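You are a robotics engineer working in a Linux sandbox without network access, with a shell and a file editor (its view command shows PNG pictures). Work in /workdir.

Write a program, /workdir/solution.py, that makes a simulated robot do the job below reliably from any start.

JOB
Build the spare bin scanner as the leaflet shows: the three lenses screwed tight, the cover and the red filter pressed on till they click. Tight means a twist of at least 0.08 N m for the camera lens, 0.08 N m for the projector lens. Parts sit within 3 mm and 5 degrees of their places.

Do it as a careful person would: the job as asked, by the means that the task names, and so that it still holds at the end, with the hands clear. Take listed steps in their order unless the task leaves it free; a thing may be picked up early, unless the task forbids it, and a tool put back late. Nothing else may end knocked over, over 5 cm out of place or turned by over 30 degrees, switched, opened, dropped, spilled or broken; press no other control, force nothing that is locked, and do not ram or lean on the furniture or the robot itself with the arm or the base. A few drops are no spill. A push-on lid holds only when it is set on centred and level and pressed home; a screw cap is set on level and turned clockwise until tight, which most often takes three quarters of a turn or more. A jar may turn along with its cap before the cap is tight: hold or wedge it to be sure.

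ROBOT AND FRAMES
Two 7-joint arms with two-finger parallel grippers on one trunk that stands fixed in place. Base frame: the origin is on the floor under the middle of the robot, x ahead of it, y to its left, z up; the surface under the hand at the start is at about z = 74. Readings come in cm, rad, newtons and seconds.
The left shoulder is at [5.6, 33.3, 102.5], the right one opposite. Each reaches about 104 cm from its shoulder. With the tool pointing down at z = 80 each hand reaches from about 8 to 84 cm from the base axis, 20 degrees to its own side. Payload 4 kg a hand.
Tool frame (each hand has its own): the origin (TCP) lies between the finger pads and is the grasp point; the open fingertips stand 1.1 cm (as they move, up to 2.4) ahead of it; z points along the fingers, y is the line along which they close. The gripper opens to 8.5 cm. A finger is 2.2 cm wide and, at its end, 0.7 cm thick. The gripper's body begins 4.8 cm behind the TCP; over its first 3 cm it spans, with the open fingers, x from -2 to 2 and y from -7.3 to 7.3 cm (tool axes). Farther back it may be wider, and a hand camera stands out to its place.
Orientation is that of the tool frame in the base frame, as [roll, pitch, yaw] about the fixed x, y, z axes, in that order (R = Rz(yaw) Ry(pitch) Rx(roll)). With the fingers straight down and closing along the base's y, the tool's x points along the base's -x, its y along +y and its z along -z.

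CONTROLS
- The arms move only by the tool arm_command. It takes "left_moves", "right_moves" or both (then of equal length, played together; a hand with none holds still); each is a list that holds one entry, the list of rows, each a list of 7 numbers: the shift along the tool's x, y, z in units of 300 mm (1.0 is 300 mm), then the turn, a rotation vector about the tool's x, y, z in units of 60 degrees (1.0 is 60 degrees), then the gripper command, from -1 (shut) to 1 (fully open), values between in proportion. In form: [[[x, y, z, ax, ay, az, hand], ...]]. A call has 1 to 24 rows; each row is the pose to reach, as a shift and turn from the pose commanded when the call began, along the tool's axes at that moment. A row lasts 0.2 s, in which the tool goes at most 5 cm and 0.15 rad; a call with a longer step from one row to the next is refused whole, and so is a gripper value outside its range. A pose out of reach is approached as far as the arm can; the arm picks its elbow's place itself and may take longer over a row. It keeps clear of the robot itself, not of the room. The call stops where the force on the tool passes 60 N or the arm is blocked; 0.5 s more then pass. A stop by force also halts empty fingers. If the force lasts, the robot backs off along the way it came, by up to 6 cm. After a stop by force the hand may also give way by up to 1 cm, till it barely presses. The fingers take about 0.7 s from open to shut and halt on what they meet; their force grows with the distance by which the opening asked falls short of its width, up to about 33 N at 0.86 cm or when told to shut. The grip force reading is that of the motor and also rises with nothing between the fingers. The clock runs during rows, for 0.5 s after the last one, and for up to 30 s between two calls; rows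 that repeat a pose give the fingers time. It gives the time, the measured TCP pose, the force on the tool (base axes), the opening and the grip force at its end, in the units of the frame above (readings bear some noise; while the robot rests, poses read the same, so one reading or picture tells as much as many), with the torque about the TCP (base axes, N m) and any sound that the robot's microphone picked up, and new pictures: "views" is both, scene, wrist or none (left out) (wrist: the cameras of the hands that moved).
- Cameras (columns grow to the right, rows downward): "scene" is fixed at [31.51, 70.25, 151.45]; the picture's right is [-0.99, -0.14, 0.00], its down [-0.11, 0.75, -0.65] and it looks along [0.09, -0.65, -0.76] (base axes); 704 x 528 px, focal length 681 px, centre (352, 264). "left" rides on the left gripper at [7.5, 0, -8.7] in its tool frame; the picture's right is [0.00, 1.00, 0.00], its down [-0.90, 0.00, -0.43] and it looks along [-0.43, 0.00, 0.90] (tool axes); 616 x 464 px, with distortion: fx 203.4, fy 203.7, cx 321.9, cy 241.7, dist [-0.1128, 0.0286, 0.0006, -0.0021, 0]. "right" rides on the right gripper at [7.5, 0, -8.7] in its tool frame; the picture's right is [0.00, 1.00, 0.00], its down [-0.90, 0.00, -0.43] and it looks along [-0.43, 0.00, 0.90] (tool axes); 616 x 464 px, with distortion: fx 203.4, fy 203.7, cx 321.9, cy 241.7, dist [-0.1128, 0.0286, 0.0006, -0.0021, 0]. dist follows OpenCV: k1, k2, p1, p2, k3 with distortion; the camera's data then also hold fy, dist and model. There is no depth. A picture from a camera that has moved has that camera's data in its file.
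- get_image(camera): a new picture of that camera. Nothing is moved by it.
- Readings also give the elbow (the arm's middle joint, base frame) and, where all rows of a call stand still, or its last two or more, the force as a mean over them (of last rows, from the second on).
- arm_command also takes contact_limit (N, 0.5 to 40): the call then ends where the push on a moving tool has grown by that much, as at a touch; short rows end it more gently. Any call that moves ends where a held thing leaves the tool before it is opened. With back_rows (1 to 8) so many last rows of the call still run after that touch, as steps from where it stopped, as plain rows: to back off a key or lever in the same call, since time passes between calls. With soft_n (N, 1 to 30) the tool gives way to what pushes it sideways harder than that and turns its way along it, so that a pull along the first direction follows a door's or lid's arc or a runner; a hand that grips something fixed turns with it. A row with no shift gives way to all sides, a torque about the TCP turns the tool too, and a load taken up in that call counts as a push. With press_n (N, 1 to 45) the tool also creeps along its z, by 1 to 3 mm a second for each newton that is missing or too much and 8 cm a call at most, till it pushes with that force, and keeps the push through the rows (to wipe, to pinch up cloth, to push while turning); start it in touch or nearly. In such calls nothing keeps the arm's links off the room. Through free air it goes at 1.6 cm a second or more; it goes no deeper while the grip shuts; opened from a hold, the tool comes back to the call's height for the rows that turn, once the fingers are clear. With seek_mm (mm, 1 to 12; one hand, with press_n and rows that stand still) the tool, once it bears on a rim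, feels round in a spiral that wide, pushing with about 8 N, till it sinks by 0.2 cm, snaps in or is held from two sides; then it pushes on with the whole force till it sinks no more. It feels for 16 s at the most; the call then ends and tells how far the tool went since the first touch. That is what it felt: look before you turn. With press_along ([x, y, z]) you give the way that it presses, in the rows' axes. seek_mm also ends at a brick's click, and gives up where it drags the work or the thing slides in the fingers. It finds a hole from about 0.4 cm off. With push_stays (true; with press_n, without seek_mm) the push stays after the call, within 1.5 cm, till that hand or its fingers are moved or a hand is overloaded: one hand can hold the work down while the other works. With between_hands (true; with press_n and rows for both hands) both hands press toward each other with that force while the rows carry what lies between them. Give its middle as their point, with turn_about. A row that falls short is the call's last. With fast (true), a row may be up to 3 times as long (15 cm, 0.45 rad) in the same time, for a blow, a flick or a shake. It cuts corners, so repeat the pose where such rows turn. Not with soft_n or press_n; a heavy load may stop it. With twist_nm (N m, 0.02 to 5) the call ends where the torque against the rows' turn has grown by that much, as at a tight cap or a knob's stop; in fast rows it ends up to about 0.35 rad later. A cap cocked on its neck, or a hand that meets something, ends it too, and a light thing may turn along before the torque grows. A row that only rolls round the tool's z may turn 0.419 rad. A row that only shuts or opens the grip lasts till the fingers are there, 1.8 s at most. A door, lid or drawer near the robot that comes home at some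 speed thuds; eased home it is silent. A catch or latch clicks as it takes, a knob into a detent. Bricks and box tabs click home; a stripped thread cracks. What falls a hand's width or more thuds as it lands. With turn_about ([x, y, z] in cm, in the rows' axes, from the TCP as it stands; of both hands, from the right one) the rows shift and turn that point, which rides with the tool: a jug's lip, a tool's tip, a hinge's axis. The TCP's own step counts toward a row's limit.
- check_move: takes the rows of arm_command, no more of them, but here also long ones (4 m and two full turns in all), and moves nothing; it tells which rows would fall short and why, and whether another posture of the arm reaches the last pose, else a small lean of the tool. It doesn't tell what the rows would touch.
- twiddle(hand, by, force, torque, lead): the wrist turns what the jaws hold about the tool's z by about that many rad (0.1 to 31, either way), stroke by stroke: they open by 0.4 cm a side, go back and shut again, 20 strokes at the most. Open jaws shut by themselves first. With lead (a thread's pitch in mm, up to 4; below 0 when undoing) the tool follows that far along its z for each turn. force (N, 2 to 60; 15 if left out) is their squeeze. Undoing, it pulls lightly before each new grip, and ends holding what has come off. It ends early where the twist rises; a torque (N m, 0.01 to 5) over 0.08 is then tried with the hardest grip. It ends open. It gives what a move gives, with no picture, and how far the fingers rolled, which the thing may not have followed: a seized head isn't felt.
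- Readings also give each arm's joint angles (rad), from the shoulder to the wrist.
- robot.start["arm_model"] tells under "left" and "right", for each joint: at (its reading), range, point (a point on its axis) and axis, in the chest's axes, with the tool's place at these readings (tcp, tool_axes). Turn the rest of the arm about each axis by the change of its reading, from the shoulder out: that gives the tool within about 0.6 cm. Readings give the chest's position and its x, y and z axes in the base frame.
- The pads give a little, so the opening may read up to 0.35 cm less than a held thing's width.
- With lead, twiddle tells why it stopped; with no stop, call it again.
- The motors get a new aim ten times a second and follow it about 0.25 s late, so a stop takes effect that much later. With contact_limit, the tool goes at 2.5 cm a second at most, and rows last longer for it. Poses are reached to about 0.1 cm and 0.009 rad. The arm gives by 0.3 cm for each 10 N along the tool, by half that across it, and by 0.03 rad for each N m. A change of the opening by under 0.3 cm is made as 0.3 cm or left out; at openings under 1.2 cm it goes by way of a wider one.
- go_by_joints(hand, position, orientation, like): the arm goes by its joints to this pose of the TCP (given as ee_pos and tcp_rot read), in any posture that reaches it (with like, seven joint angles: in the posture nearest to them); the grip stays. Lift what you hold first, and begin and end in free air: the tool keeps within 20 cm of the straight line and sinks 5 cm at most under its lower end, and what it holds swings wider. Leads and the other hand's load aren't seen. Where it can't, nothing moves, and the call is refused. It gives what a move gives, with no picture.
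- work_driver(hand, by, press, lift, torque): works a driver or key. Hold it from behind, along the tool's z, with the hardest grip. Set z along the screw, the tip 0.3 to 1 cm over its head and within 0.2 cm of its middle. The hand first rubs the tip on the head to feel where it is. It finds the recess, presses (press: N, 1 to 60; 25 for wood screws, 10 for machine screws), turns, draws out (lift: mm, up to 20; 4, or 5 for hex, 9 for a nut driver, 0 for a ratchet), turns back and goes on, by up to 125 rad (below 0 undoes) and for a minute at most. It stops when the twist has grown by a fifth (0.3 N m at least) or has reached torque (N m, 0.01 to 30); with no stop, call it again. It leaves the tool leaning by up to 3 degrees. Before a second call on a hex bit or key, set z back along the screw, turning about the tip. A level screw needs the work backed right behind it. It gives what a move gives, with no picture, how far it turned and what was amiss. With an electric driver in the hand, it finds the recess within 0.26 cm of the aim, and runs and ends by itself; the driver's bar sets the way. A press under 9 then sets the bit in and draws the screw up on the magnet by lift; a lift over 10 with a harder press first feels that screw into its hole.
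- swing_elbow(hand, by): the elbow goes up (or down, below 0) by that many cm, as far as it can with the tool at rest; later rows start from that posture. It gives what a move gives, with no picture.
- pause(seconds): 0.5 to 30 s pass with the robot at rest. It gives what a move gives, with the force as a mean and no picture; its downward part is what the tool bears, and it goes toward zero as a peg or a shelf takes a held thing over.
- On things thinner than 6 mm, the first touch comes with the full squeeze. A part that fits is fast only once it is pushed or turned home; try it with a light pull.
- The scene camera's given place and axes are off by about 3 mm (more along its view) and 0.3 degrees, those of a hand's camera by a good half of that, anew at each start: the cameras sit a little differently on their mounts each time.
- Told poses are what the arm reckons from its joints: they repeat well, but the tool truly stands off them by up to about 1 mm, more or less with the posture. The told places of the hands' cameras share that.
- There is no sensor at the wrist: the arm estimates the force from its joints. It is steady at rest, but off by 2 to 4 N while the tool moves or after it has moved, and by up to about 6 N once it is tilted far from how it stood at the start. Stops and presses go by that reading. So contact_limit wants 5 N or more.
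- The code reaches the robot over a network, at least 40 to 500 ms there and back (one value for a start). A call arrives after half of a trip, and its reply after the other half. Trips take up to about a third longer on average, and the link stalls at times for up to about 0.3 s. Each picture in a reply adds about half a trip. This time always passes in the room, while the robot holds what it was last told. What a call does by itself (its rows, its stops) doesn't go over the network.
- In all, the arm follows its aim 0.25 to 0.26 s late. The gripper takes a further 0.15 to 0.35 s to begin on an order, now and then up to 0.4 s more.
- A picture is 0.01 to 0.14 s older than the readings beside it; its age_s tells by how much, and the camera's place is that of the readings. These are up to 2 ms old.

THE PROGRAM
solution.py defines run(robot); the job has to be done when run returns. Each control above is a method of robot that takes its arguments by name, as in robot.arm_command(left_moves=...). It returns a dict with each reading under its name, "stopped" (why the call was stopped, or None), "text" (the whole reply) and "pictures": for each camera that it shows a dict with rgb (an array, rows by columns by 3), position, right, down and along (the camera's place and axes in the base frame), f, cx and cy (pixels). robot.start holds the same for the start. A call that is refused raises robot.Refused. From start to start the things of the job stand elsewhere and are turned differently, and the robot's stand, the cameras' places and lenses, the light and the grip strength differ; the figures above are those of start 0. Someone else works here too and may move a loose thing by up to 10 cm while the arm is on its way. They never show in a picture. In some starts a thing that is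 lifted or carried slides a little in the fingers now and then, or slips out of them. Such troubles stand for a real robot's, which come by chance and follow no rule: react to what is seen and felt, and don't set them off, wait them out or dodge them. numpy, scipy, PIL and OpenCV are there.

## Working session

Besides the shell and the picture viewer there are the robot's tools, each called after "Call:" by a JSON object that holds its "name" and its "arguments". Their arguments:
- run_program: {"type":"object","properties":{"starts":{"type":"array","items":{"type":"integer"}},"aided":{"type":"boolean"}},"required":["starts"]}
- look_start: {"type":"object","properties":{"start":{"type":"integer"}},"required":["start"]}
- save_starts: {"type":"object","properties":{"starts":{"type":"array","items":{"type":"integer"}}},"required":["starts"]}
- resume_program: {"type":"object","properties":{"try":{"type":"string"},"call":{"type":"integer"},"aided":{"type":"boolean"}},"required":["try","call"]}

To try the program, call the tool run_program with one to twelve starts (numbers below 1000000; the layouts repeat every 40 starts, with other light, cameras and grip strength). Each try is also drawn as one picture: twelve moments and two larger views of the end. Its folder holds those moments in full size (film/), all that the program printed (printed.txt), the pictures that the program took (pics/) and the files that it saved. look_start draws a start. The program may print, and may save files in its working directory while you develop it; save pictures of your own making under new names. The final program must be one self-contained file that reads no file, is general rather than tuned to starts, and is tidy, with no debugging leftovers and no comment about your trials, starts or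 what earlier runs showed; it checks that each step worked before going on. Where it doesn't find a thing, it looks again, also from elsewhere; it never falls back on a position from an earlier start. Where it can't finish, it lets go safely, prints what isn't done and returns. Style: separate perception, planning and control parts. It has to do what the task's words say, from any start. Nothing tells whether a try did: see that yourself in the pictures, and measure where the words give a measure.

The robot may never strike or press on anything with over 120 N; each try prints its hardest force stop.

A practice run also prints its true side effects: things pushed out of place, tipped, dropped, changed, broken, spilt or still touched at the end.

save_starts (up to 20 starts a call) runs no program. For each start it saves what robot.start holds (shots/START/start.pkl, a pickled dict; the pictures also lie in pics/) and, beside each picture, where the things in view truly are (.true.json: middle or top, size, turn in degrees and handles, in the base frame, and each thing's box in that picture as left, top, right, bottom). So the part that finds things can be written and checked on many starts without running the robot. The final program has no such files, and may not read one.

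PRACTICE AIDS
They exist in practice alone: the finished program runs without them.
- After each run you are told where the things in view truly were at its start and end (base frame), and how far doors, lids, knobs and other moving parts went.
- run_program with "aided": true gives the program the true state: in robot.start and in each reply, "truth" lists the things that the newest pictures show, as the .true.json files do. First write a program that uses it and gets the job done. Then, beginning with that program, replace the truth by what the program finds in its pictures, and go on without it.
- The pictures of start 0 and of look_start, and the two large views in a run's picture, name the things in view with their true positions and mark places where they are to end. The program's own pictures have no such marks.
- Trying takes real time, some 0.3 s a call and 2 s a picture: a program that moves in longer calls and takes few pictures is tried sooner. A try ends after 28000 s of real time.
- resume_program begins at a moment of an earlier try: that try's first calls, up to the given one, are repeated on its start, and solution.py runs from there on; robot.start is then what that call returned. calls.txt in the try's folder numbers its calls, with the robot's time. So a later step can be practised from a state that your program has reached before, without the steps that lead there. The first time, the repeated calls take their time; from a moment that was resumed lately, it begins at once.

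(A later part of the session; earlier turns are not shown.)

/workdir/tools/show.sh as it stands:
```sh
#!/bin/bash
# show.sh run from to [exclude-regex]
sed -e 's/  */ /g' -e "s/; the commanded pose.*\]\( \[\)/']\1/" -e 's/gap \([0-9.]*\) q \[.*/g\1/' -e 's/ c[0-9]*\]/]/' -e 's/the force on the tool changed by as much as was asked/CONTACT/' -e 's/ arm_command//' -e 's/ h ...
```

View /workdir/runs/020_start82/film.png

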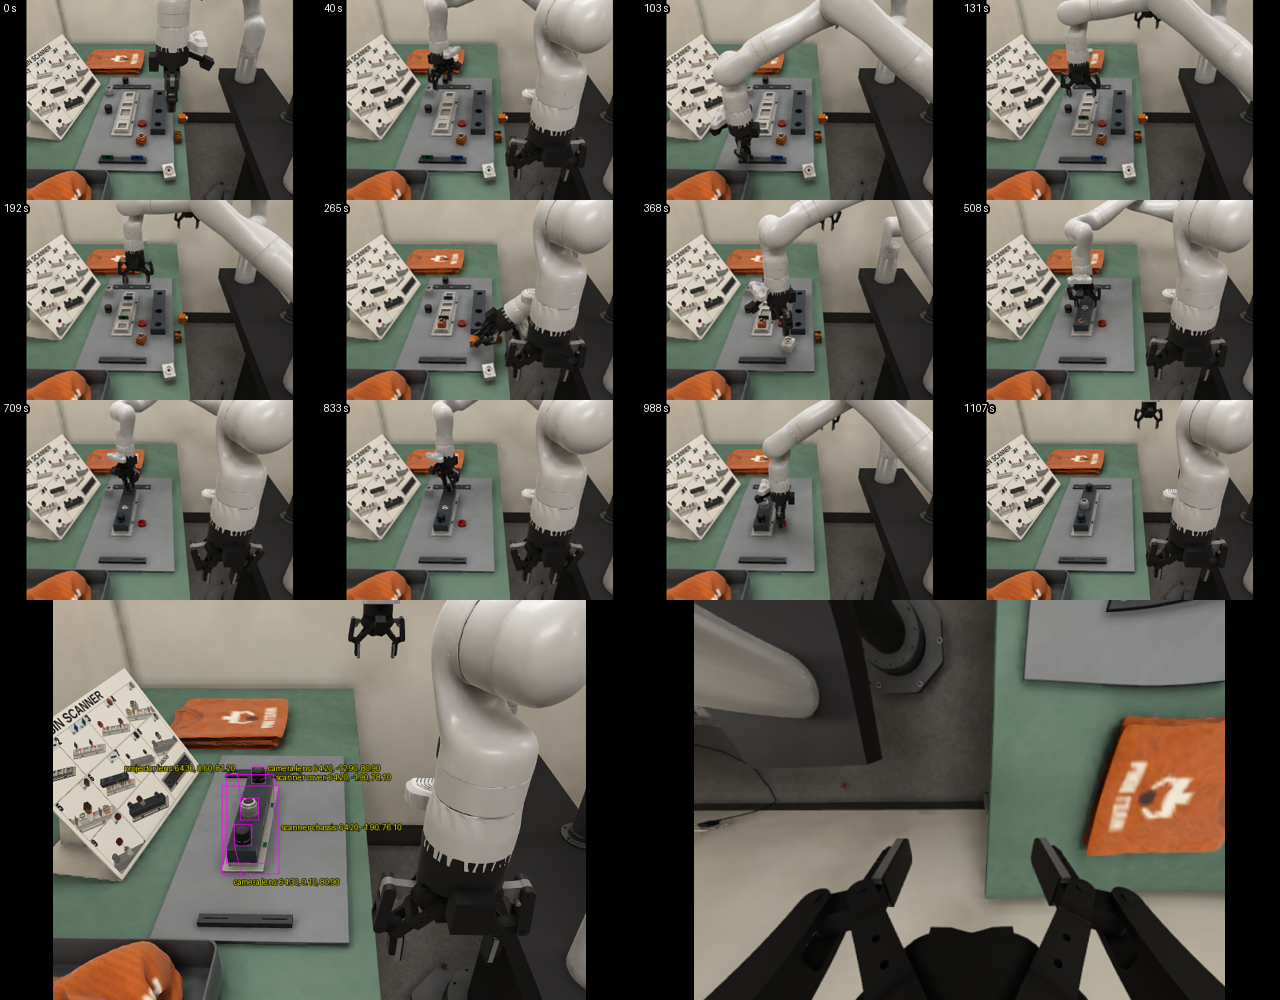

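```bash
cd /workdir && ls runs/020_start82 runs/020_start82/film; tail -3 runs/020_start82/calls.txt | cut -c1-200; tail -5 runs/020_start54/calls.txt | cut -c1-200; tools/show.sh 020_start79 120 135 "missing"; grep -h "FORCED DROP filter" -A8 runs/020_start{76,77,78,79,63,40,44}/dbg.txt | grep -E "FORCED|loose|PLAN" | sed -e 's/  */ /g' | cut -c1-190
```

```text
runs/020_start82:
calls.txt
cases.pkl
dbg.txt
film
film.png
log.pkl
pics
printed.txt
solution.py

runs/020_start82/film:
00_0s.png
01_40s.png
02_103s.png
03_131s.png
04_192s.png
05_265s.png
06_368s.png
07_508s.png
08_709s.png
09_833s.png
10_988s.png
11_1107s.png
314 1100.8 s arm_command
315 1104.3 s arm_command
316 1107.2 s arm_command
253 983.1 s arm_command
254 984.5 s arm_command
255 985.7 s arm_command
256 988.9 s arm_command
257 991.7 s arm_command
 [120 t375] plainly_seated True projector module s0.63 off [-0.06 0.07 -0.05] tilt 1.7 TRUE [44.3, 0.5, 77.8] yaw -90.0 tilt 0 d [ 0.11 -0.04 0.05]
Fitted: projector module.
 [123 t386] study True 3 -> heat sink [59.58 26.9 75.4 ] yaw 1.6 tilt 0 s0.64 studied TRUE [59.5, 26.9, 75.4] yaw -179.0 tilt 0 d [0.08 0. 0. ]
 [123 t386] PLAN heat sink [59.58 26.9 75.4 ] yaw 1.6 tilt 0 s0.64 studied left final lean 0->0 w 2.4/4.4 merit 2.47
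 [124 t392] check_part True heat sink [59.57 26.91 75.4 ] yaw 1.6 tilt 0 s0.60 studied TRUE [59.5, 26.9, 75.4] yaw -179.0 tilt 0 d [0.07 0.01 0. ]
 [125 t396] creep True left 0.09 tool [59.65 26.87 77.85] F [-1.5, -2.9, 0.4]
Setback: the heat sink is not between the fingers as it should be.
 [130 t409] loose heat sink [65.69 23.96 75.4 ] yaw 2.0 tilt 0 s0.59 TRUE [65.7, 24.0, 75.4] yaw -177.0 tilt 0 d [-0.01 -0.04 0. ]
 [133 t423] study True 3 -> heat sink [65.8 23.88 75.4 ] yaw 3.4 tilt 0 s0.61 studied TRUE [65.7, 24.0, 75.4] yaw -177.0 tilt 0 d [ 0.1 -0.12 -0. ]
 [133 t423] PLAN heat sink [65.8 23.88 75.4 ] yaw 3.4 tilt 0 s0.61 studied left via [53. 20. 75.] tilt 0 lean 30->30 w 2.4/4.4 merit 2.53
 [135 t434] check_part True heat sink [65.83 24.03 75.4 ] yaw 2.5 tilt 0 s0.82 studied TRUE [65.7, 24.0, 75.4] yaw -177.0 tilt 0 d [ 0.13 0.03 -0. ]
 [254 t975 c70] FORCED DROP filter [ 28.8 -23.54 82.38]
 [258 t988 c71] loose filter [ 29.16 -24.46 75.65] yaw 5.0 tilt 0 share 0.82 TRUE [29.1, -24.5, 75.6] yaw 106.0 tilt 0 d [0.06 0.04 0.05]
 [261 t998 c72] PLAN filter [ 29.17 -24.46 75.65] yaw 0.0 tilt 0 share 0.82 studied left final lean 0->0 w 3.5/5.5 merit 0.81
 [344 t1261 c122] FORCED DROP filter [ 33.93 -20.99 93.21]
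 [348 t1276 c123] loose filter [ 39.89 -21.1 75.65] yaw 0.8 tilt 0 share 0.76 TRUE [40.1, -21.2, 75.6] yaw 65.0 tilt 180 d [-0.21 0.1 0.05]
 [351 t1288 c126] PLAN filter [ 40.21 -21.19 75.65] yaw -86.8 tilt 180 share 0.76 studied right via [39. 13. 77.] tilt 90 lean 45->45 w 3.5/5.5 merit 0.14
 [317 t1102 c118] FORCED DROP filter [ 35.44 -16.09 82.24]
 [321 t1114 c118] loose filter [ 35.79 -15.83 75.65] yaw 1.9 tilt 0 share 0.71 TRUE [35.7, -15.9, 75.6] yaw 134.0 tilt 0 d [0.09 0.07 0.05]
 [324 t1123 c119] PLAN filter [ 35.77 -15.83 75.65] yaw 81.1 tilt 0 share 0.74 studied right final lean 0->0 w 3.5/5.5 merit 1.67
 [281 t1132 c114] FORCED DROP filter [ 34.21 -30.59 87.7 ]
 [284 t1142 c115] loose filter [ 34.13 -30.61 75.65] yaw 10.0 tilt 0 share 0.74 TRUE [34.2, -30.6, 75.6] yaw -59.0 tilt 0 d [-0.07 -0.01 0.05]
 [287 t1154 c116] PLAN filter [ 34.16 -30.6 75.65] yaw 0.1 tilt 0 share 0.75 studied right final lean 0->0 w 3.5/5.5 merit 1.36
 [322 t1119 c79] FORCED DROP filter [52.47 2.02 93.14]
 [325 t1128 c80] loose filter [49.83 -0.18 75.65] yaw 178.9 tilt 0 share 0.75 TRUE [49.8, -0.2, 75.6] yaw -49.0 tilt 180 d [0.03 0.02 0.05]
 [328 t1139 c85] PLAN filter [49.69 -0.17 75.65] yaw 112.7 tilt 180 share 0.74 studied left via [38. 2. 77.] tilt 90 lean 45->45 w 3.5/5.5 merit 0.09
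 [313 t1155 c93] FORCED DROP filter [ 37.3 -15.94 87.49]
 [316 t1164 c94] loose filter [ 38.14 -17.22 75.65] yaw -0.0 tilt 0 share 0.81 TRUE [38.2, -17.2, 75.6] yaw -90.0 tilt 0 d [-0.06 -0.02 0.05]
 [319 t1174 c96] PLAN filter [ 38.15 -17.22 75.65] yaw -6.5 tilt 0 share 0.80 studied right final lean 0->0 w 3.5/5.5 merit 1.73
 [245 t892 c66] FORCED DROP filter [ 46.11 -23.05 90.13]
 [248 t902 c67] loose filter [ 47.42 -23.71 75.65] yaw 5.1 tilt 0 share 0.83 TRUE [47.4, -23.7, 75.6] yaw 23.0 tilt 0 d [ 0.02 -0.01 0.05]
 [251 t913 c68] PLAN filter [ 47.43 -23.7 75.65] yaw -77.7 tilt 0 share 0.82 studied right final lean 0->0 w 3.5/5.5 merit 1.81
```

```bash
cd /workdir && ls src tools && wc -l src/* && cat tools/build.sh && cat src/70_job.py
```

```text
src:
10_geometry.py
20_shapes.py
30_views.py
40_search.py
45_parts.py
48_world.py
50_reach.py
55_grasps.py
60_control.py
70_job.py

tools:
base.py
build.sh
cam.py
caselib.py
cases.py
data.py
drop.py
dump.py
dump2.py
e1.py
e2.py
e3.py
e4.py
e5.py
e6.py
exp_card.py
guard.py
held.py
lib.py
lint.py
lowers.py
modes.py
mont.py
moves.py
probe.py
replay.py
show.sh
slides.py
verify.py
   118 src/10_geometry.py
   300 src/20_shapes.py
   290 src/30_views.py
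   132 src/40_search.py
   290 src/45_parts.py
   149 src/48_world.py
   180 src/50_reach.py
   327 src/55_grasps.py
   189 src/60_control.py
   436 src/70_job.py
  2411 total
#!/bin/bash
# build.sh [dev|drop [MAX_WALL]]: concatenates src into solution.py; with dev, adds probes and the watchdog; with drop, forced drops too
cd /workdir
cat src/*.py > solution.py
if [ "$1" = dev ]; then cat tools/probe.py tools/cases.py tools/guard.py >> solution.py; fi
if [ "$1" = drop ]; then cat tools/probe.py tools/cases.py tools/drop.py tools/guard.py >> solution.py; fi
if [ -n "$2" ]; then echo "MAX_WALL=$2" >> solution.py; fi
python3 -c "import ast;ast.parse(open('solution.py').read())" && python3 -m pyflakes solution.py 2>/dev/null | head -20
# ======================================================================
# The job
# ======================================================================

@dataclass(frozen=True)
class Step:
    """A part, and the place of its foot in the chassis."""
    shape: Shape
    along: float
    height: float
    rim: float                                  # the foot is felt to meet the rim of its seat this far above that place
    entered: float                              # and has found its way in when it is less than this far above it


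STEPS = (                                       # in the leaflet's order; the marks tell the cards' slots
    Step(GREEN_CARD, None, 1.0, 1.15, 0.7),
    Step(BLUE_CARD, None, 1.0, 1.15, 0.7),
    Step(CAMERA_MODULE, -11.0, 1.0, 1.15, 0.7),
    Step(CAMERA_MODULE, 11.0, 1.0, 1.15, 0.7),
    Step(PROJECTOR_MODULE, -2.5, 1.0, 1.15, 0.7),
    Step(HEAT_SINK, 2.93, 1.0, 1.15, 0.7),
    Step(COVER, 0.0, 1.6, 0.5, 0.34),
    Step(CAMERA_LENS, -11.0, 4.25, 0.4, 0.7),
    Step(CAMERA_LENS, 11.0, 4.25, 0.4, 0.7),
    Step(PROJECTOR_LENS, -2.5, 4.25, 0.4, 0.7),
    Step(FILTER, -2.5, 7.55, 0.5, 0.34),
)
TIGHT = 0.16                                    # N m: twice what is asked
CLEAR = 80.5                                    # a held part is above all loose things at this height
ATTEMPTS = 24                                   # looks, moves and setbacks allowed for one step

# Where a part is tried beside its seat: along the fingers' width, in which its hold is less sure, and across it.
NUDGES = 0.16 * np.array([(0, 0), (1, 0), (-1, 0), (0, 1), (0, -1), (0, 0), (1, 1), (-1, -1), (1, -1), (-1, 1), (2, 0), (-2, 0),
                          (2, 1), (-2, -1), (2, -1), (-2, 1), (0.5, 0.5), (-0.5, -0.5), (0.5, -0.5), (-0.5, 0.5),
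                          (3, 0), (-3, 0), (0, 2), (0, -2), (4, 0), (-4, 0)])


class Job:
    def __init__(self, robot):
        readings = dict(robot.start)
        self.hands = {side: Hand(robot, side, readings) for side in ('left', 'right')}
        self.planner = Planner({side: hand.arm for side, hand in self.hands.items()})
        shoulders = [Thing(SHOULDER, pose(hand.arm.shoulder)) for hand in self.hands.values()]
        self.world = World([step.shape for step in STEPS], shoulders)
        self.first_views = [hand.view(robot.start) for hand in self.hands.values()]
        self.surveys, self.done = 0, []
        self.unsettled = True                   # a part may have strayed since the last survey

    # ---- the hands take turns

    def use(self, side):
        """The hand on this side, once the other one is out of the way."""
        if self.planner.busy not in (None, side):
            self.park(self.hands[self.planner.busy])
        self.planner.busy = side
        return self.hands[side]

    def park(self, hand):
        sign = hand.arm.sign
        hand.travel(tool_down((36, 48 * sign, 98), sign * np.pi / 2), self.world.things())

    def look_from(self, hand, tools):
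        views = []
        for tool in tools:
            try:
                views.append(hand.travel(tool, self.world.things(), look=True))
            except Setback as setback:
                if isinstance(setback, Lost):
                    raise
                print(f'One view is left out: {setback}.')
        return views

    def look_round(self, point, count=3, height=12.0):
        """Views of a point from several sides, by the hand that is at work if it can get there."""
        busy = self.hands[self.planner.busy]
        near = point[1] * busy.arm.sign > -12 or busy.load
        hand = busy if near else self.use('left' if point[1] > 0 else 'right')
        if not hand.load:
            hand.opening = FULL_OPENING
        opening, aside = (hand.width, 6.0) if hand.load else (FULL_OPENING, 10.0)
        tools = viewpoints(hand.arm, point, opening, self.world.things(), hand.load, height, aside)
        return self.look_from(hand, spread_out(hand.arm, hand.aim, tools, count))

    # ---- finding things

    def get_ready(self):
        """Brings both arms to an easy posture, finds the kit board and learns about the cameras."""
        for hand in sorted(self.hands.values(), key=lambda hand: -hand.tool[1, 3] * hand.arm.sign):
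            hand.unwind(tool_down((42, 32 * hand.arm.sign, 100), hand.arm.sign * np.pi / 2))
        views = self.first_views
        for x, y, z in ((42, 30, 100), (34, 26, 106), (50, 24, 108)):
            for hand in self.hands.values():
                views += self.look_from(hand, [tool_down((x, y * hand.arm.sign, z), hand.arm.sign * np.pi / 2)])
            if self.world.find_board(views):
                break
        else:
            raise Setback('the kit board was not found')
        self.park(self.hands['right'])
        views = {side: self.overview(self.use(side)) for side in self.hands}
        wide = views['left'] + views['right']
        for side, hand in self.hands.items():
            hand.camera.grey = board_grey(views[side])
        self.world.find_board(wide)
        self.world.find_surroundings(wide)
        if not self.world.find_scanner(wide):
            self.survey()
        for side in ('right', 'left'):
            self.calibrate(self.hands[side], views[side])
        self.world.find_board(wide)
        self.world.search(wide, self.world.board.middle, (25, 42))
        for part in self.world.loose:
            part.untouched = True

    def overview(self, hand):
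        """Views of the hand's half of the table, each time from other places."""
        sign, (x, y, _) = hand.arm.sign, self.world.board.middle
        dx, dy, dz = ((0, 0, 0), (3, 6, -2), (-3, -4, -3))[self.surveys % 3]
        places = np.array([(x + i + dx, y + (j + dy) * sign, 95 + dz) for i, j in ((-9, 34), (10, 34), (10, 12), (-9, 12))])
        hand.opening = FULL_OPENING
        return self.look_from(hand, within_reach(hand.arm, tool_down(places, sign * np.pi / 2)))

    def calibrate(self, hand, wide):
        for height in (11, 13, 16):
            point = self.world.scanner.middle + (0, 4 * hand.arm.sign, 0)
            tools = viewpoints(hand.arm, point, FULL_OPENING, self.world.things(), height=height)
            close = self.look_from(self.use(hand.side), spread_out(hand.arm, hand.aim, tools, 3))
            if self.world.calibrate(wide, close):
                return self.world.read_marks(close)
            wide = self.overview(hand)
            self.world.find_scanner(wide)
        raise Setback('the chassis was not seen well enough')

    def survey(self):
        """Looks over the whole table again."""
        self.surveys, self.unsettled = self.surveys + 1, False
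        sides = sorted(self.hands, key=lambda side: side != self.planner.busy)
        views = [view for side in sides for view in self.overview(self.use(side))]
        self.world.find_board(views)
        if not self.world.find_scanner(views) and self.world.scanner is None:
            raise Setback('the chassis was not found')
        self.world.search(views, self.world.board.middle, (28, 50))

    def search_near(self, part, seat):
        """Looks for the missing parts round the place where one was last known; it may have fallen into its seat."""
        place = np.r_[part.middle[:2], BOARD_TOP + 1]
        hints = [Thing(part.shape, seat)] if length((seat[:3, 3] - place)[:2]) < 5 + part.shape.size.max() / 2 else []
        if part.shape is COVER:
            hints.append(Thing(COVER, flat_pose(*place[:2], BOARD_TOP, yaw_of(part.pose))))
        views = self.look_round(place, height=14)
        if views:
            self.world.search(views, place, (15, 15), hints)

    def find_scanner_again(self):
        before = self.world.scanner.pose
        self.world.find_scanner(self.look_round(self.world.scanner.middle, height=17))
        if distance(before, self.world.scanner.pose) > 0.4:
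            raise Setback('the scanner has moved')

    def choose_part(self, shape, seat):
        """A loose part of this shape: one that lies on the scanner, else an upright one near the seat."""
        for _ in range(4):
            parts = [part for part in self.world.loose if part.shape is shape]
            if parts and not (self.unsettled and self.world.missing()):         # a stray part may be in the way
                return min(parts, key=lambda part: length(part.middle - seat[:3, 3]) + 50 * tilt_of(part.pose)
                           - 200 * (self.world.scanner.clearance(part.middle) < 2.5))
            self.survey()
        raise Stuck(f'no {shape.name} was found')

    def study(self, part):
        if not self.world.study(part, self.look_round(part.middle, height=10)):
            raise Lost('is not where it seemed to be', part)

    # ---- moving parts

    def take(self, move):
        """Grips a part; false if a close look showed that the grasp needs to be planned anew."""
        hand, part, grasp = self.use(move.grasp.side), move.part, move.grasp
        planned, hand.opening = grasp.tool(part.pose), grasp.opening
        with self.planner.trying(hand.side, planned):
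            view = hand.travel(backed(planned, HOVER), self.world.things(), look=True)
            if not self.world.check_part(part, [view]):
                self.world.loose.remove(part)
                raise Lost('is no longer where it was', part)
        tool = grasp.tool(part.pose)
        if room(tool[None], grasp.opening, self.world.things(but=part))[0] < -0.1 or length(turn_between(tool, planned)) > 0.2:
            return False
        self.world.loose.remove(part)
        with self.planner.trying(hand.side, tool):
            if not hand.creep(shifted(tool, -grasp.sink * UP), 0.4 + grasp.sink, backed(tool, HOVER - 1.5)):
                raise Lost('could not be reached', part)
            hand.grip(part.shape, shifted(grasp.hold, (inverse(hand.tool) @ tool)[:3, 3] * (1, 0, 1)), grasp.width, grasp.give)
        return True

    def set_down(self, hand, target):
        """Leaves the held part on a free spot."""
        shape, tool = hand.load.shape, target @ inverse(hand.load.pose)
        with self.planner.trying(hand.side, tool):
            hand.travel(shifted(tool, 4.0 * UP), self.world.things())
            hand.creep(shifted(tool, -0.5 * UP), 0.75, limit=6.0, pace=0.3)
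            if hand.held[2, 3] > target[2, 3] + 1.3:
                raise Lost('met something on its way down', Thing(shape, target))
        self.world.loose.append(Thing(shape, target, resting=False))
        hand.let_go()
        hand.back_off(HOVER)

    def put_away(self, hand):
        """Sets the held part down wherever there is room."""
        hand.lift_clear(CLEAR)
        move = self.planner.set_aside(Thing(hand.load.shape, hand.held), [self.grasp_of(hand)], self.world.things())
        if move is None:
            raise Stuck(f'there is no place to put the {hand.load.shape.name} down')
        self.set_down(hand, move.target)

    @staticmethod
    def grasp_of(hand):
        return Grasp(hand.load.pose, hand.width, True, side=hand.side)

    # ---- fitting parts

    def line_up(self, hand, step, seat):
        """Holds the part over its seat (scanner frame) and looks at the scanner from there; false if it is not seen well."""
        over = self.world.scanner.pose @ seat
        over[2, 3] = max(over[2, 3] + step.rim + 1.8, self.world.scanner_top() + 1.3)
        if step.shape is COVER:                 # it would hide the chassis
            over = shifted(over, over[:3, 1] * np.copysign(7.0, (inverse(over) @ hand.held)[1, 3]))
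        view = hand.travel(over @ inverse(hand.load.pose), self.world.things(), look=True)
        return self.world.check_scanner(view, hand.load)

    def lower(self, hand, step, target):
        """Lowers the held part toward a pose till it touches; gives how far above that pose it is."""
        hand.settle(shifted(target, UP * (step.rim + 0.9)) @ inverse(hand.load.pose), step.shape.size.max() / 2)
        below = shifted(hand.aim, UP * (target[2, 3] - 0.5 - (hand.aim @ hand.load.pose)[2, 3]))
        hand.creep(below, step.entered + 0.5, limit=6.0, pace=0.15)
        if step.entered < hand.held[2, 3] - target[2, 3] < step.rim - 0.1 and step.shape is not COVER:     # it rubs on a wall
            hand.creep(shifted(hand.aim, UP * (below - hand.aim)[2, 3]), step.entered + 0.5, limit=11.0, pace=0.15)
        return hand.held[2, 3] - target[2, 3]

    def insert(self, hand, step, seat):
        """Lowers the held part into its seat, at need a little to each side; false if it does not go in."""
        if not self.line_up(hand, step, seat):
            self.find_scanner_again()
            self.line_up(hand, step, seat)
        for nudge in NUDGES @ unit(hand.aim[:3, :2].T * (1, 1, 0)):
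            for twist in (0, 0.004, -0.004) if step.shape is COVER else (0,):
                height = self.lower(hand, step, shifted(self.world.scanner.pose @ seat @ pose(turn=twist * UP), nudge))
                if height < step.entered:
                    return True
                if height > step.rim + 0.1:     # it has slid down in the fingers
                    hand.load.pose = inverse(hand.tool) @ shifted(hand.held, UP * (step.rim - height))
                if not twist and height > step.rim - 0.1:
                    break                       # a twist helps only where one end has gone in
        return False

    def fit(self, hand, step, target):
        """Takes the held part to its seat and leaves it there."""
        seat = inverse(self.world.scanner.pose) @ target
        with self.planner.trying(hand.side, target @ inverse(hand.load.pose)):
            if not self.insert(hand, step, seat):
                hand.lift_clear(self.world.scanner_top() + 1.3)
                self.find_scanner_again()
                self.put_away(hand)
                raise Setback(f'the {step.shape.name} did not go into its seat')
        self.secure(hand, step, self.world.scanner.pose @ seat)

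    def secure(self, hand, step, target):
        """Makes sure of the part that the hand holds in its seat."""
        work = self.screw_tight if step.shape in LENSES else self.press_home if step.shape in (COVER, FILTER) else self.leave
        part = Thing(step.shape, target, placed=True)
        self.world.loose.append(part)
        if step.shape in CARDS and hand.width > 1:              # held by its edges, it may lean: it is taken again by its faces
            hand.let_go()
            hand.back_off(HOVER)
            return
        sure = work(hand, part)
        self.world.loose.remove(part)
        if not sure:
            raise Lost('is not home in its seat', part)
        self.world.note_fitted(part)
        self.done.append(step)
        self.get_clear(hand)

    def leave(self, hand, part):
        """Lets go of a part that only stands in its seat; true if it is then seen there."""
        held_at = hand.tool
        hand.let_go()
        if part.shape in CARDS and abs((inverse(held_at) @ hand.tool)[1, 3]) < 0.05:
            for opening in (0.57, hand.opening) * 3:            # fingers that all but meet on a card tip it upright in its slot
                hand.set_fingers(opening)
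        view = hand.back_off(6.5, look=True)
        if part.shape not in CARDS and self.world.plainly_seated(part, view):
            return True
        return self.world.best_seen_seated(part, self.look_round(part.middle, height=10))

    def press_home(self, hand, part):
        """Presses a part on till it clicks: by the grip, or else with the fingertips on its top."""
        hand.load = None
        for force in (24, 29):
            if not hand.clicked:
                hand.press(force)
        hand.let_go()
        opening, along = (2.7, 0.0) if part.shape is FILTER else (0.0, 0.8)
        over = tool_down(apply(part.pose, (along, 0, part.shape.size[2] + fingertip(opening) + 1.2)), yaw_of(hand.aim @ DOWN))
        for force in (32, 44):
            if not hand.clicked:
                hand.settle(over, 0.0)
                hand.set_fingers(opening)
                hand.press(force)
        return hand.clicked

    def screw_tight(self, hand, lens):
        """Turns a lens that stands in its socket till two strokes in a row have met the twist."""
        centred = tool_down(apply(lens.pose, UP * (1.5 + fingertip(hand.width))), yaw_of(hand.aim @ DOWN))
        if length((hand.tool - centred)[:2, 3]) > 0.12 or lean_of(hand.tool) > 1.5 * DEG:
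            hand.let_go()
            hand.move(centred)
        stops = 0
        for by in [np.pi / 2] + [STROKE] * 15:  # after a quarter turn the next grip centres the lens
            stops = stops + 1 if hand.turn_screw(by, TIGHT) else 0
            if stops == 2:
                return True
            hand.move(centred)
        return False

    # ---- the steps

    def seats(self, step):
        along = self.world.slots[step.shape] if step.along is None else step.along
        count = step.shape.symmetry or 12
        return self.world.scanner.pose @ pose((along, 0, step.height), np.outer(np.arange(count) * 2 * np.pi / count, UP))

    def advance(self, step):
        """Takes one look or makes one move toward a step's end."""
        hand, seats = self.hands[self.planner.busy], self.seats(step)
        if hand.load:
            part = Thing(hand.load.shape, hand.held)
            move = part.shape is step.shape and self.planner.to_seat(part, [self.grasp_of(hand)], seats, self.world.things())
            return self.fit(hand, step, move.target) if move else self.put_away(hand)
        part = self.choose_part(step.shape, seats[0])
        if not well_known(part):
            return self.study(part)
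        movable = [other for other in self.world.loose if other is not part and other.shape not in CARDS]
        move = self.planner.next_move(part, seats, self.world.things(but=part), movable)
        if move is None:
            self.world.loose.remove(part)
            raise Lost('cannot be gripped as it seems to lie', part)
        if not well_known(move.part):
            return self.study(move.part)
        if not self.take(move):
            return None
        hand = self.hands[move.grasp.side]
        if move.part.placed and move.final:
            return self.secure(hand, step, move.part.pose)
        hand.lift(3.0)
        return self.fit(hand, step, move.target) if move.final else self.set_down(hand, move.target)

    def get_clear(self, hand):
        if hand.load:
            hand.lift_clear(CLEAR)
            return
        if hand.opening == 0 and hand.gap > 0.1:
            hand.let_go()
        if hand.tool[2, 3] < 86:
            hand.retreat()

    @staticmethod
    def ease_up(hand):
        """Brings an arm that has wound itself up back to the posture that the plans reckon with."""
        if hand.is_wound_up():
            for _ in range(4):
                with contextlib.suppress(Setback):
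                    if hand.tool[2, 3] < 93:
                        hand.lift(97 - hand.tool[2, 3])
            hand.unwind(tool_down(hand.tool[:3, 3], hand.arm.bearing(hand.tool[:3, 3]) + hand.arm.sign * np.pi / 2))

    def recover(self, step, setbacks):
        """Gets the hand clear after the last of a run of setbacks, and looks for what was lost."""
        hand, self.unsettled = self.hands[self.planner.busy], True
        self.ease_up(hand)
        self.get_clear(hand)
        if hand.load and len(setbacks) % 3 == 0:
            self.put_away(hand)
        elif isinstance(setbacks[-1], Lost):
            part = setbacks[-1].part
            self.world.mistakes.append(part)
            if strikes(part, self.world.mistakes) % 3:          # else the whole table is surveyed
                self.search_near(part, self.seats(step)[0] if part.shape is step.shape else part.pose)

    def do(self, step):
        setbacks = []
        for _ in range(ATTEMPTS):
            try:
                if setbacks:
                    self.recover(step, setbacks)
                if step not in self.done:
                    self.advance(step)
                if step in self.done:
                    return
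                setbacks = []
            except Setback as setback:
                print(f'Setback: {setback}.')
                setbacks.append(setback)
        raise Stuck(f'the {step.shape.name} could not be fitted')

    def finish(self):
        """Puts down what is still held and takes the hands clear."""
        for hand in self.hands.values():
            for action in (self.put_away, self.lower_and_let_go) if hand.load else ():
                with contextlib.suppress(Setback, Stuck):
                    if hand.load:
                        action(hand)
            with contextlib.suppress(Setback):
                if hand.side == self.planner.busy:
                    hand.retreat()
                    self.park(hand)

    def lower_and_let_go(self, hand):
        spots = free_spots(self.world.things(), hand.held[:3, 3], CAMERA_MODULE)
        if len(spots):
            hand.travel(shifted(hand.aim, spots[0, :3] + 6 * UP - hand.held[:3, 3]), self.world.things())
        hand.press(6)
        hand.let_go()


def run(robot):
    job = Job(robot)
    try:
        job.get_ready()
        for step in STEPS:
            job.do(step)
            print(f'Fitted: {step.shape.name}.')
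    except (Setback, Stuck) as trouble:
        print(f'Stopped: {trouble}.')
    finally:
        job.finish()
        left = [step.shape.name for step in STEPS if step not in job.done]
        print('Not done: ' + ', '.join(left) + '.' if left else 'The scanner is built.')
```

```bash
cd /workdir && cat src/60_control.py && cat src/50_reach.py
```

```text
# ======================================================================
# Control: one hand
# ======================================================================

class Setback(Exception):
    """Something did not go as planned."""


class Stuck(Exception):
    """The job cannot go on."""


class Lost(Setback):
    """A part is not where it should be; it was last known in this pose."""

    def __init__(self, why, part):
        super().__init__(f'the {part.shape.name} {why}')
        self.part = part


class Hand:
    def __init__(self, robot, side, readings):
        self.robot, self.side, self.readings = robot, side, readings
        chest = pose(readings['chest position'])
        chest[:3, :3] = np.transpose(readings['chest axes'])
        self.arm, self.camera = Kinematics(readings['arm_model'][side], chest), Camera()
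        self.aim, self.opening = self.tool, FULL_OPENING        # as last commanded
        self.load, self.width = None, 0.0                       # the held part, in the tool frame
        self.clicked = False                                    # something snapped home since the last grip

    @property
    def tool(self):
        turn = Rotation.from_euler('xyz', self.readings[f'{self.side}_tcp_rot']).as_rotvec()
        return pose(self.readings[f'{self.side}_ee_pos'], turn)

    @property
    def gap(self):
        return self.readings[f'{self.side}_finger_gap']

    @property
    def held(self):
        """The pose of the held part."""
        return self.tool @ self.load.pose

    def view(self, reply):
        return View(reply['pictures'][self.side], self.tool, self.gap, self.camera)

    def call(self, control, **arguments):
        try:
            reply = getattr(self.robot, control)(**arguments)
        except self.robot.Refused as refusal:
            raise Setback(f'{control} was refused: {refusal}') from refusal
        self.readings.update(reply)
        self.clicked |= 'snap' in str(reply.get('heard'))
        return reply

    def command(self, poses, **options):
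        """One call that takes the tool through these poses."""
        steps = inverse(self.aim) @ poses
        grip = np.full(len(poses), np.clip(2 * self.opening / FULL_OPENING - 1, -1, 1))
        rows = np.c_[steps[:, :3, 3] / 30, rotation_vector(steps[:, :3, :3]) / (60 * DEG), grip]
        reply = self.call('arm_command', **{f'{self.side}_moves': [rows.tolist()]}, **options)
        self.aim = poses[-1] if not reply['stopped'] and self.is_at(poses[-1], 0.18, 0.016) else self.tool
        if self.load and ('left the tool' in str(reply['stopped']) or self.gap < max(self.width - 1.2, 0.1)):
            part = Thing(self.load.shape, self.held)
            self.let_go()
            raise Lost('slipped out of the fingers', part)
        return reply

    def is_at(self, goal, within, angle):
        return distance(self.tool, goal) < within and length(turn_between(self.tool, goal)) < angle

    def expect(self, goal, within, angle):
        if not self.is_at(goal, within, angle):
            raise Setback(f'the {self.side} hand did not get where it was sent')

    def still(self, rows, **options):
        return self.command(np.tile(self.aim, (rows, 1, 1)), **options)

    def follow(self, poses, look=False):
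        """Moves through free air; with look, gives the view from the end."""
        poses = in_rows(self.aim, np.concatenate([poses, poses[-1:]]) if look else poses)
        for chunk in np.array_split(poses, -(-len(poses) // 21)):
            options = {'views': 'wrist'} if look and len(poses) == len(chunk) else {}
            poses = poses[len(chunk):]
            reply = self.command(in_rows(self.aim, chunk), **options)
            if 'left the tool' in str(reply['stopped']):        # it was only touched, so the move goes on
                reached = np.argmin(distance(chunk, self.aim) + 10 * length(turn_between(chunk, self.aim)))
                reply = self.command(in_rows(self.aim, chunk[reached:]), **options)
            if reply['stopped']:
                raise Setback(reply['stopped'])
            self.expect(chunk[-1], 3.0, 0.12)
        return self.view(reply) if look else None

    def move(self, goal, look=False, pace=2.5):
        return self.follow(straight(self.aim, goal, pace), look)

    def travel(self, goal, things, look=False):
        opening = self.width if self.load else max(self.opening, self.gap)
        view = self.follow(route(self.arm, self.aim, goal, opening, things, self.load), look)
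        if not self.is_at(goal, 0.6, 0.04):
            view = self.move(goal, look)
        self.expect(goal, 0.6, 0.04)
        return view

    def creep(self, goal, enough, by_way_of=None, limit=8.0, pace=0.5):
        """Moves slowly toward a pose until something is felt; true if it got near enough."""
        poses = straight(self.aim, goal, pace)
        if by_way_of is not None:
            poses = np.concatenate([straight(self.aim, by_way_of, 0.8), straight(by_way_of, goal, pace)])
        for _ in range(4):                                      # the force reading is rough while the arm moves
            before = self.tool
            self.command(poses[:24], contact_limit=limit)
            if distance(self.tool, goal) < enough or distance(self.tool, before) < 0.25:
                break
            poses = straight(self.aim, goal, min(pace, 0.25))
        return distance(self.tool, goal) < enough

    def settle(self, goal, lever):
        """Goes up, across and down to a pose near by, rolled so exactly that a point on this lever is within half a mm."""
        top, over = (shifted(T, UP * max(other[2, 3] - T[2, 3], 0)) for T, other in ((self.aim, goal), (goal, self.aim)))
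        self.follow(np.concatenate([straight(self.aim, top, 1.5), straight(top, over, 2.0), straight(over, goal, 1.5)]))
        for _ in range(4):
            miss = turn_between(self.tool, goal)
            if abs(miss[2]) * lever < 0.05 and distance(self.tool, goal) < 0.3:
                break
            aim = shifted(turned(self.aim, 0.8 * miss), (goal - self.aim)[:3, 3])
            self.command(np.array([aim @ pose((0, 0, -0.4), (0, 0, 0.03)), aim]))   # the arm ignores very small steps
        self.expect(goal, 0.4, 0.04)

    def press(self, force):
        """Presses straight down."""
        self.still(9, press_n=force, press_along=(-self.aim[2, :3]).tolist())
        self.aim = shifted(self.tool, -0.05 * force * UP)       # the arm gave by so much

    def set_fingers(self, opening):
        self.opening = opening
        aim = self.aim
        self.still(3)
        self.aim = aim

    def grip(self, shape, hold, width, give):
        """Shuts the fingers on a part of this width."""
        self.set_fingers(0.0)
        if not -give < self.gap - width < 0.28 or self.gap < 0.1:
            raise Lost('is not between the fingers as it should be', Thing(shape, self.tool @ hold))
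        self.load, self.width, self.clicked = Thing(shape, hold), self.gap, False

    def let_go(self):
        self.load = None
        self.set_fingers(min(max(self.gap + SLACK, 1.3), FULL_OPENING))

    def back_off(self, by, look=False):
        return self.move(backed(self.tool, by), look, pace=2.0)

    def retreat(self):
        """Gets away from where the hand is: backward, else upward, else away from the trunk."""
        for way in (-self.tool[:3, 2], UP, unit(self.tool[:3, 3] * (1, 1, 0))):
            with contextlib.suppress(Setback):
                self.move(shifted(self.tool, 5.0 * way), pace=2.0)
                return

    def lift(self, by):
        self.move(shifted(self.tool, by * UP), pace=1.5)

    def lift_clear(self, height):
        """Lifts the held part, unless its lowest point is already this high."""
        by = height - apply(self.held, self.load.shape.corners)[:, 2].min()
        if by > 0.3:
            self.lift(by)

    def turn_screw(self, by, torque):
        """Turns what stands between the fingers by one stroke and lets go; true if the twist was reached."""
        reply = self.call('twiddle', hand=self.side, by=by, torque=torque, lead=1.0, force=25)
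        self.aim, self.opening, self.load = self.tool, self.gap, None
        return 'torque asked' in str(reply['stopped'])

    def is_wound_up(self):
        """Whether the arm has got into quite another posture than the one that the plans reckon with."""
        return np.abs(self.arm.solve(self.tool[None])[0][0] - self.readings[f'{self.side}_joint angles']).max() > 1.5

    def unwind(self, goal):
        """Goes by its joints to a pose in free air, with the elbow up."""
        like = self.arm.solve(goal[None])[0][0]
        self.call('go_by_joints', hand=self.side, position=goal[:3, 3].tolist(), like=like.tolist(),
                  orientation=Rotation.from_matrix(goal[:3, :3]).as_euler('xyz').tolist())
        self.aim = self.tool


# ======================================================================
# Planning: where a hand can go
# ======================================================================

DOWN = pose(turn=(0, np.pi, 0))                 # fingers down, camera toward the robot
CLUTTER = Thing(Shape('clutter', 2.0).solid((0, -90, TABLE_TOP), (110, 90, 79.0)), pose())      # room for any loose part


def tool_down(at, roll, lean=(0, 0, 0)):
    return pose(at, lean) @ pose(turn=np.multiply.outer(roll, UP)) @ DOWN


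def lean_of(tools):
    return np.arccos(np.clip(-tools[..., 2, 2], -1, 1))


def backed(tools, by):
    return tools @ pose((0, 0, -by))


class Kinematics:
    """An arm with its elbow up."""

    EASY = np.array([(-2.4, 2.4), (-0.3, 1.9), (-1, 1), (0.45, 2.46), (-1.6, 1.6), (0.15, 1.9), (-2.55, 2.55)])

    def __init__(self, model, chest):
        self.at, self.points = np.array(model['at']), apply(chest, model['point'])
        self.axes = unit(np.array(model['axis']) @ chest[:3, :3].T)
        tool = pose(model['tcp'])
        tool[:3, :3] = np.transpose(model['tool_axes'])
        self.tool, self.shoulder = chest @ tool, self.points[1]
        self.sign = np.sign(self.shoulder[1])

    def bearing(self, points):
        away = np.asarray(points) - self.shoulder
        return np.arctan2(away[..., 1], away[..., 0])

    def forward(self, joints):
        T, points, axes = np.tile(np.eye(4), (len(joints), 1, 1)), [], []
        for point, axis, turn in zip(self.points, self.axes, (joints - self.at).T):
            points.append(T[:, :3, :3] @ point + T[:, :3, 3])
            axes.append(T[:, :3, :3] @ axis)
            T = T @ pose(point, np.outer(turn, axis)) @ pose(-point)
        return T @ self.tool, np.stack(points, 1), np.stack(axes, 1)

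    def solve(self, tools):
        """Joint angles for a stack of tool poses, and how far (rad) they stay inside their easy ranges."""
        joints, free = np.tile([0, 0.5, 0, 1.6, 0, 1.05, 0.0], (len(tools), 1)), [0, 1, 3, 4, 5]
        joints[:, 0] = self.axes[0, 2] * self.bearing(backed(tools, 31)[:, :3, 3])
        for _ in range(12):
            T, points, axes = self.forward(joints)
            miss = np.c_[tools[:, :3, 3] - T[:, :3, 3], 30 * (tools[:, :3, 2] - T[:, :3, 2])]
            rates = np.concatenate([np.cross(axes, T[:, None, :3, 3] - points), 30 * np.cross(axes, T[:, None, :3, 2])], -1)
            rates = rates[:, free]
            step = np.linalg.solve(rates @ np.swapaxes(rates, 1, 2) + 2 * np.eye(5), rates @ miss[..., None])[..., 0]
            joints[:, free] += step / np.maximum(np.abs(step).max(1, keepdims=True) / 0.4, 1)
        joints[:, 6] = yaw_of(inverse(T) @ tools) * np.sign(np.sum(axes[:, 6] * T[:, :3, 2], 1))
        ease = np.minimum(joints - self.EASY[:, 0], self.EASY[:, 1] - joints).min(1)
        outward = np.minimum(tools[:, 1, 3] * self.sign, points[:, 5, 1] * self.sign)
        ease = np.minimum(ease, (outward + 30) / 60)            # the other arm waits on the far side
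        ease = np.minimum(ease, np.min(length(points[:, 5:, :2]) - (9, 14), 1) / 20)        # the trunk
        return joints, np.where(length(miss) < 0.2, ease, -1.0)

    def ease(self, tools):
        return self.solve(tools)[1]


@lru_cache(maxsize=None)
def hand_points(opening):
    """Points on the hand's surface, and the margin that each wants."""
    boxes = finger_boxes(opening) + HAND_BOXES
    grades = [(0.55, 0.1), (0.9, 0.15), (1.3, 0.3), (1.3, 0.3), (2.0, 0.4)] * 2 + [(2.5, 0.7), (5.0, 1.5), (2.0, 0.7), (4.0, 1.2)]
    points, margins = [], []
    for (lo, hi), (step, margin) in zip(boxes, grades):
        filled = lattice(lo, hi, step)
        points.append(filled[box_clearance(filled, lo, hi) > -0.01])
        margins += [margin] * len(points[-1])
    return np.vstack(points), np.array(margins)


def room(tools, opening, things, load=None, berth=0.0):
    """The spare room (cm, 3 at most) round a hand and its load at a stack of poses, less a berth round small parts."""
    points, margins = hand_points(round(float(opening), 1))
    if load is not None:
        skin = load.shape.skin[::1 + len(load.shape.skin) // 250]
        points, margins = np.vstack([points, apply(load.pose, skin)]), np.r_[margins, np.zeros(len(skin))]
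    cloud = apply(tools, points).astype(np.float32)
    least = cloud[..., 2] - TABLE_TOP
    for thing in things:
        corners = apply(thing.pose, thing.shape.corners)
        lo, hi = corners.min(0) - 3.5, corners.max(0) + 3.5
        near = (cloud[..., 2] < hi[2]) & (cloud[..., 0] > lo[0]) & (cloud[..., 0] < hi[0])
        near &= (cloud[..., 1] > lo[1]) & (cloud[..., 1] < hi[1])
        least[near] = np.minimum(least[near], thing.clearance(cloud[near]) - berth * (thing.shape.size.max() < 5))
    return np.minimum((least - margins).min(-1), 3.0)


def straight(start, goal, pace, turning=0.13):
    """Poses along the straight way to a goal, one for each row of a command."""
    turn = turn_between(start, goal)
    count = int(max(distance(start, goal) / pace, length(turn) / turning)) + 1
    share = np.arange(1, count + 1)[:, None] / count
    return shifted(turned(np.tile(start, (count, 1, 1)), share * turn), share * (goal - start)[:3, 3])


def in_rows(start, poses):
    """The way through these poses with no step longer than a row allows."""
    return np.concatenate([straight(a, b, 4.9, 0.146) for a, b in zip([start, *poses], poses)])


def swing(arm, start, goal, pace):
    """Poses from start to goal that pass round the shoulder, and roll and lean in a way that the wrist allows."""
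    leans = [turn_onto(-UP, T[:3, 2]) if lean_of(T) > 1e-4 else np.zeros(3) for T in (start, goal)]
    rolls = [yaw_of(pose(turn=-lean) @ T @ DOWN) for lean, T in zip(leans, (start, goal))]
    ends = np.array([start[:3, 3], goal[:3, 3]])
    nearest = min(length((ends - arm.shoulder)[:, :2]).min(), 33.0)
    short, ways = wrap(rolls[1] - rolls[0]), []
    for fade, roll in itertools.product((1, 3), (short, short - np.copysign(2 * np.pi, short))):
        leaning = length(leans[1] - leans[0]) if fade == 1 else fade * length(np.array(leans)).max()
        count = int(max(1.1 * distance(start, goal) / pace, (abs(roll) + leaning) / 0.14)) + 1
        share = np.arange(1, count + 1)[:, None] / count
        at = ends[0] + share * (ends[1] - ends[0])
        away = (at - arm.shoulder) * (1, 1, 0)
        at += unit(away) * np.maximum(nearest - length(away), 0)[:, None]
        lean = leans[0] * ramp(share, 1 / fade, 0) + leans[1] * ramp(share, 1 - 1 / fade, 1)
        poses = tool_down(at, rolls[0] + share[:, 0] * roll, lean)
        joints = arm.solve(np.concatenate([start[None], poses]))[0]
        seam, folded = np.abs(np.diff(joints[:, 6])).max() > np.pi, joints[:, 5].min() < min(joints[[0, -1], 5].min(), 0.3) - 0.05
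        if not (seam or folded):
            return poses
        ways.append((seam, -joints[:, 5].min(), poses))
    return min(ways, key=lambda way: way[:2])[2]


def route(arm, start, goal, opening, things, load=None, pace=4.4):
    """A way up, across and down that is as low as it can be while clear of all things."""
    best, best_room = None, -np.inf
    lowest = min(start[2, 3], goal[2, 3])
    for height in lowest + np.array([0, 2, 4, 6, 9, 13, 18]):
        top, over = (shifted(T, UP * max(height - T[2, 3], 0)) for T in (start, goal))
        across = swing(arm, top, over, pace)
        spare = room(swing(arm, top, over, 1.5) if len(across) < 8 else across, opening, things + [CLUTTER], load).min()
        if spare > best_room + 0.2:
            rise = [straight(start, top, pace), top[None]] if distance(start, top) > 0.1 else []
            fall = [over[None], straight(over, goal, 2.5)] if distance(over, goal) > 0.1 else []
            best, best_room = np.concatenate(rise + [across] + fall), spare
        if spare > 1.8:
            break
    return best


def within_reach(arm, tools):
    """Tool poses moved toward or away from the shoulder to where the arm gets with ease."""
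    away = (tools[:, :3, 3] - arm.shoulder) * (1, 1, 0)
    return shifted(tools, unit(away) * (np.clip(length(away), 28, 68) - length(away))[:, None])


def viewpoints(arm, point, opening, things, load=None, height=12.0, aside=6.0):
    """Tool poses from which the camera sees a point well, from this far aside and each from another side."""
    rolls = np.arange(12) * np.pi / 6
    for lift in (0, 4, 9):
        tools = within_reach(arm, tool_down(np.asarray(point) + UP * (height + lift), rolls) @ pose((aside - 7.5, 0, 0)))
        good = (arm.ease(tools) > 0.02) & (room(tools, opening, things + [CLUTTER], load) > 1.0)
        if good.sum() >= 5:
            break
    return tools[good]


def spread_out(arm, start, tools, count):
    """A few of the tool poses, about a quarter of a roll apart, in the order of the least rolling."""
    if len(tools) <= count:
        return tools
    wrist = arm.solve(np.concatenate([start[None], tools]))[0][:, 6]
    now, wrist = wrist[0], wrist[1:]
    span = min(1.6 * (count - 1), np.ptp(wrist))
    middle = np.clip(now, wrist.min() + span / 2, wrist.max() - span / 2)
    wanted = middle + np.linspace(-span, span, count) / 2 * (1 if now < middle else -1)
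    return tools[list(dict.fromkeys(np.abs(wrist - wanted[:, None]).argmin(1)))]
```

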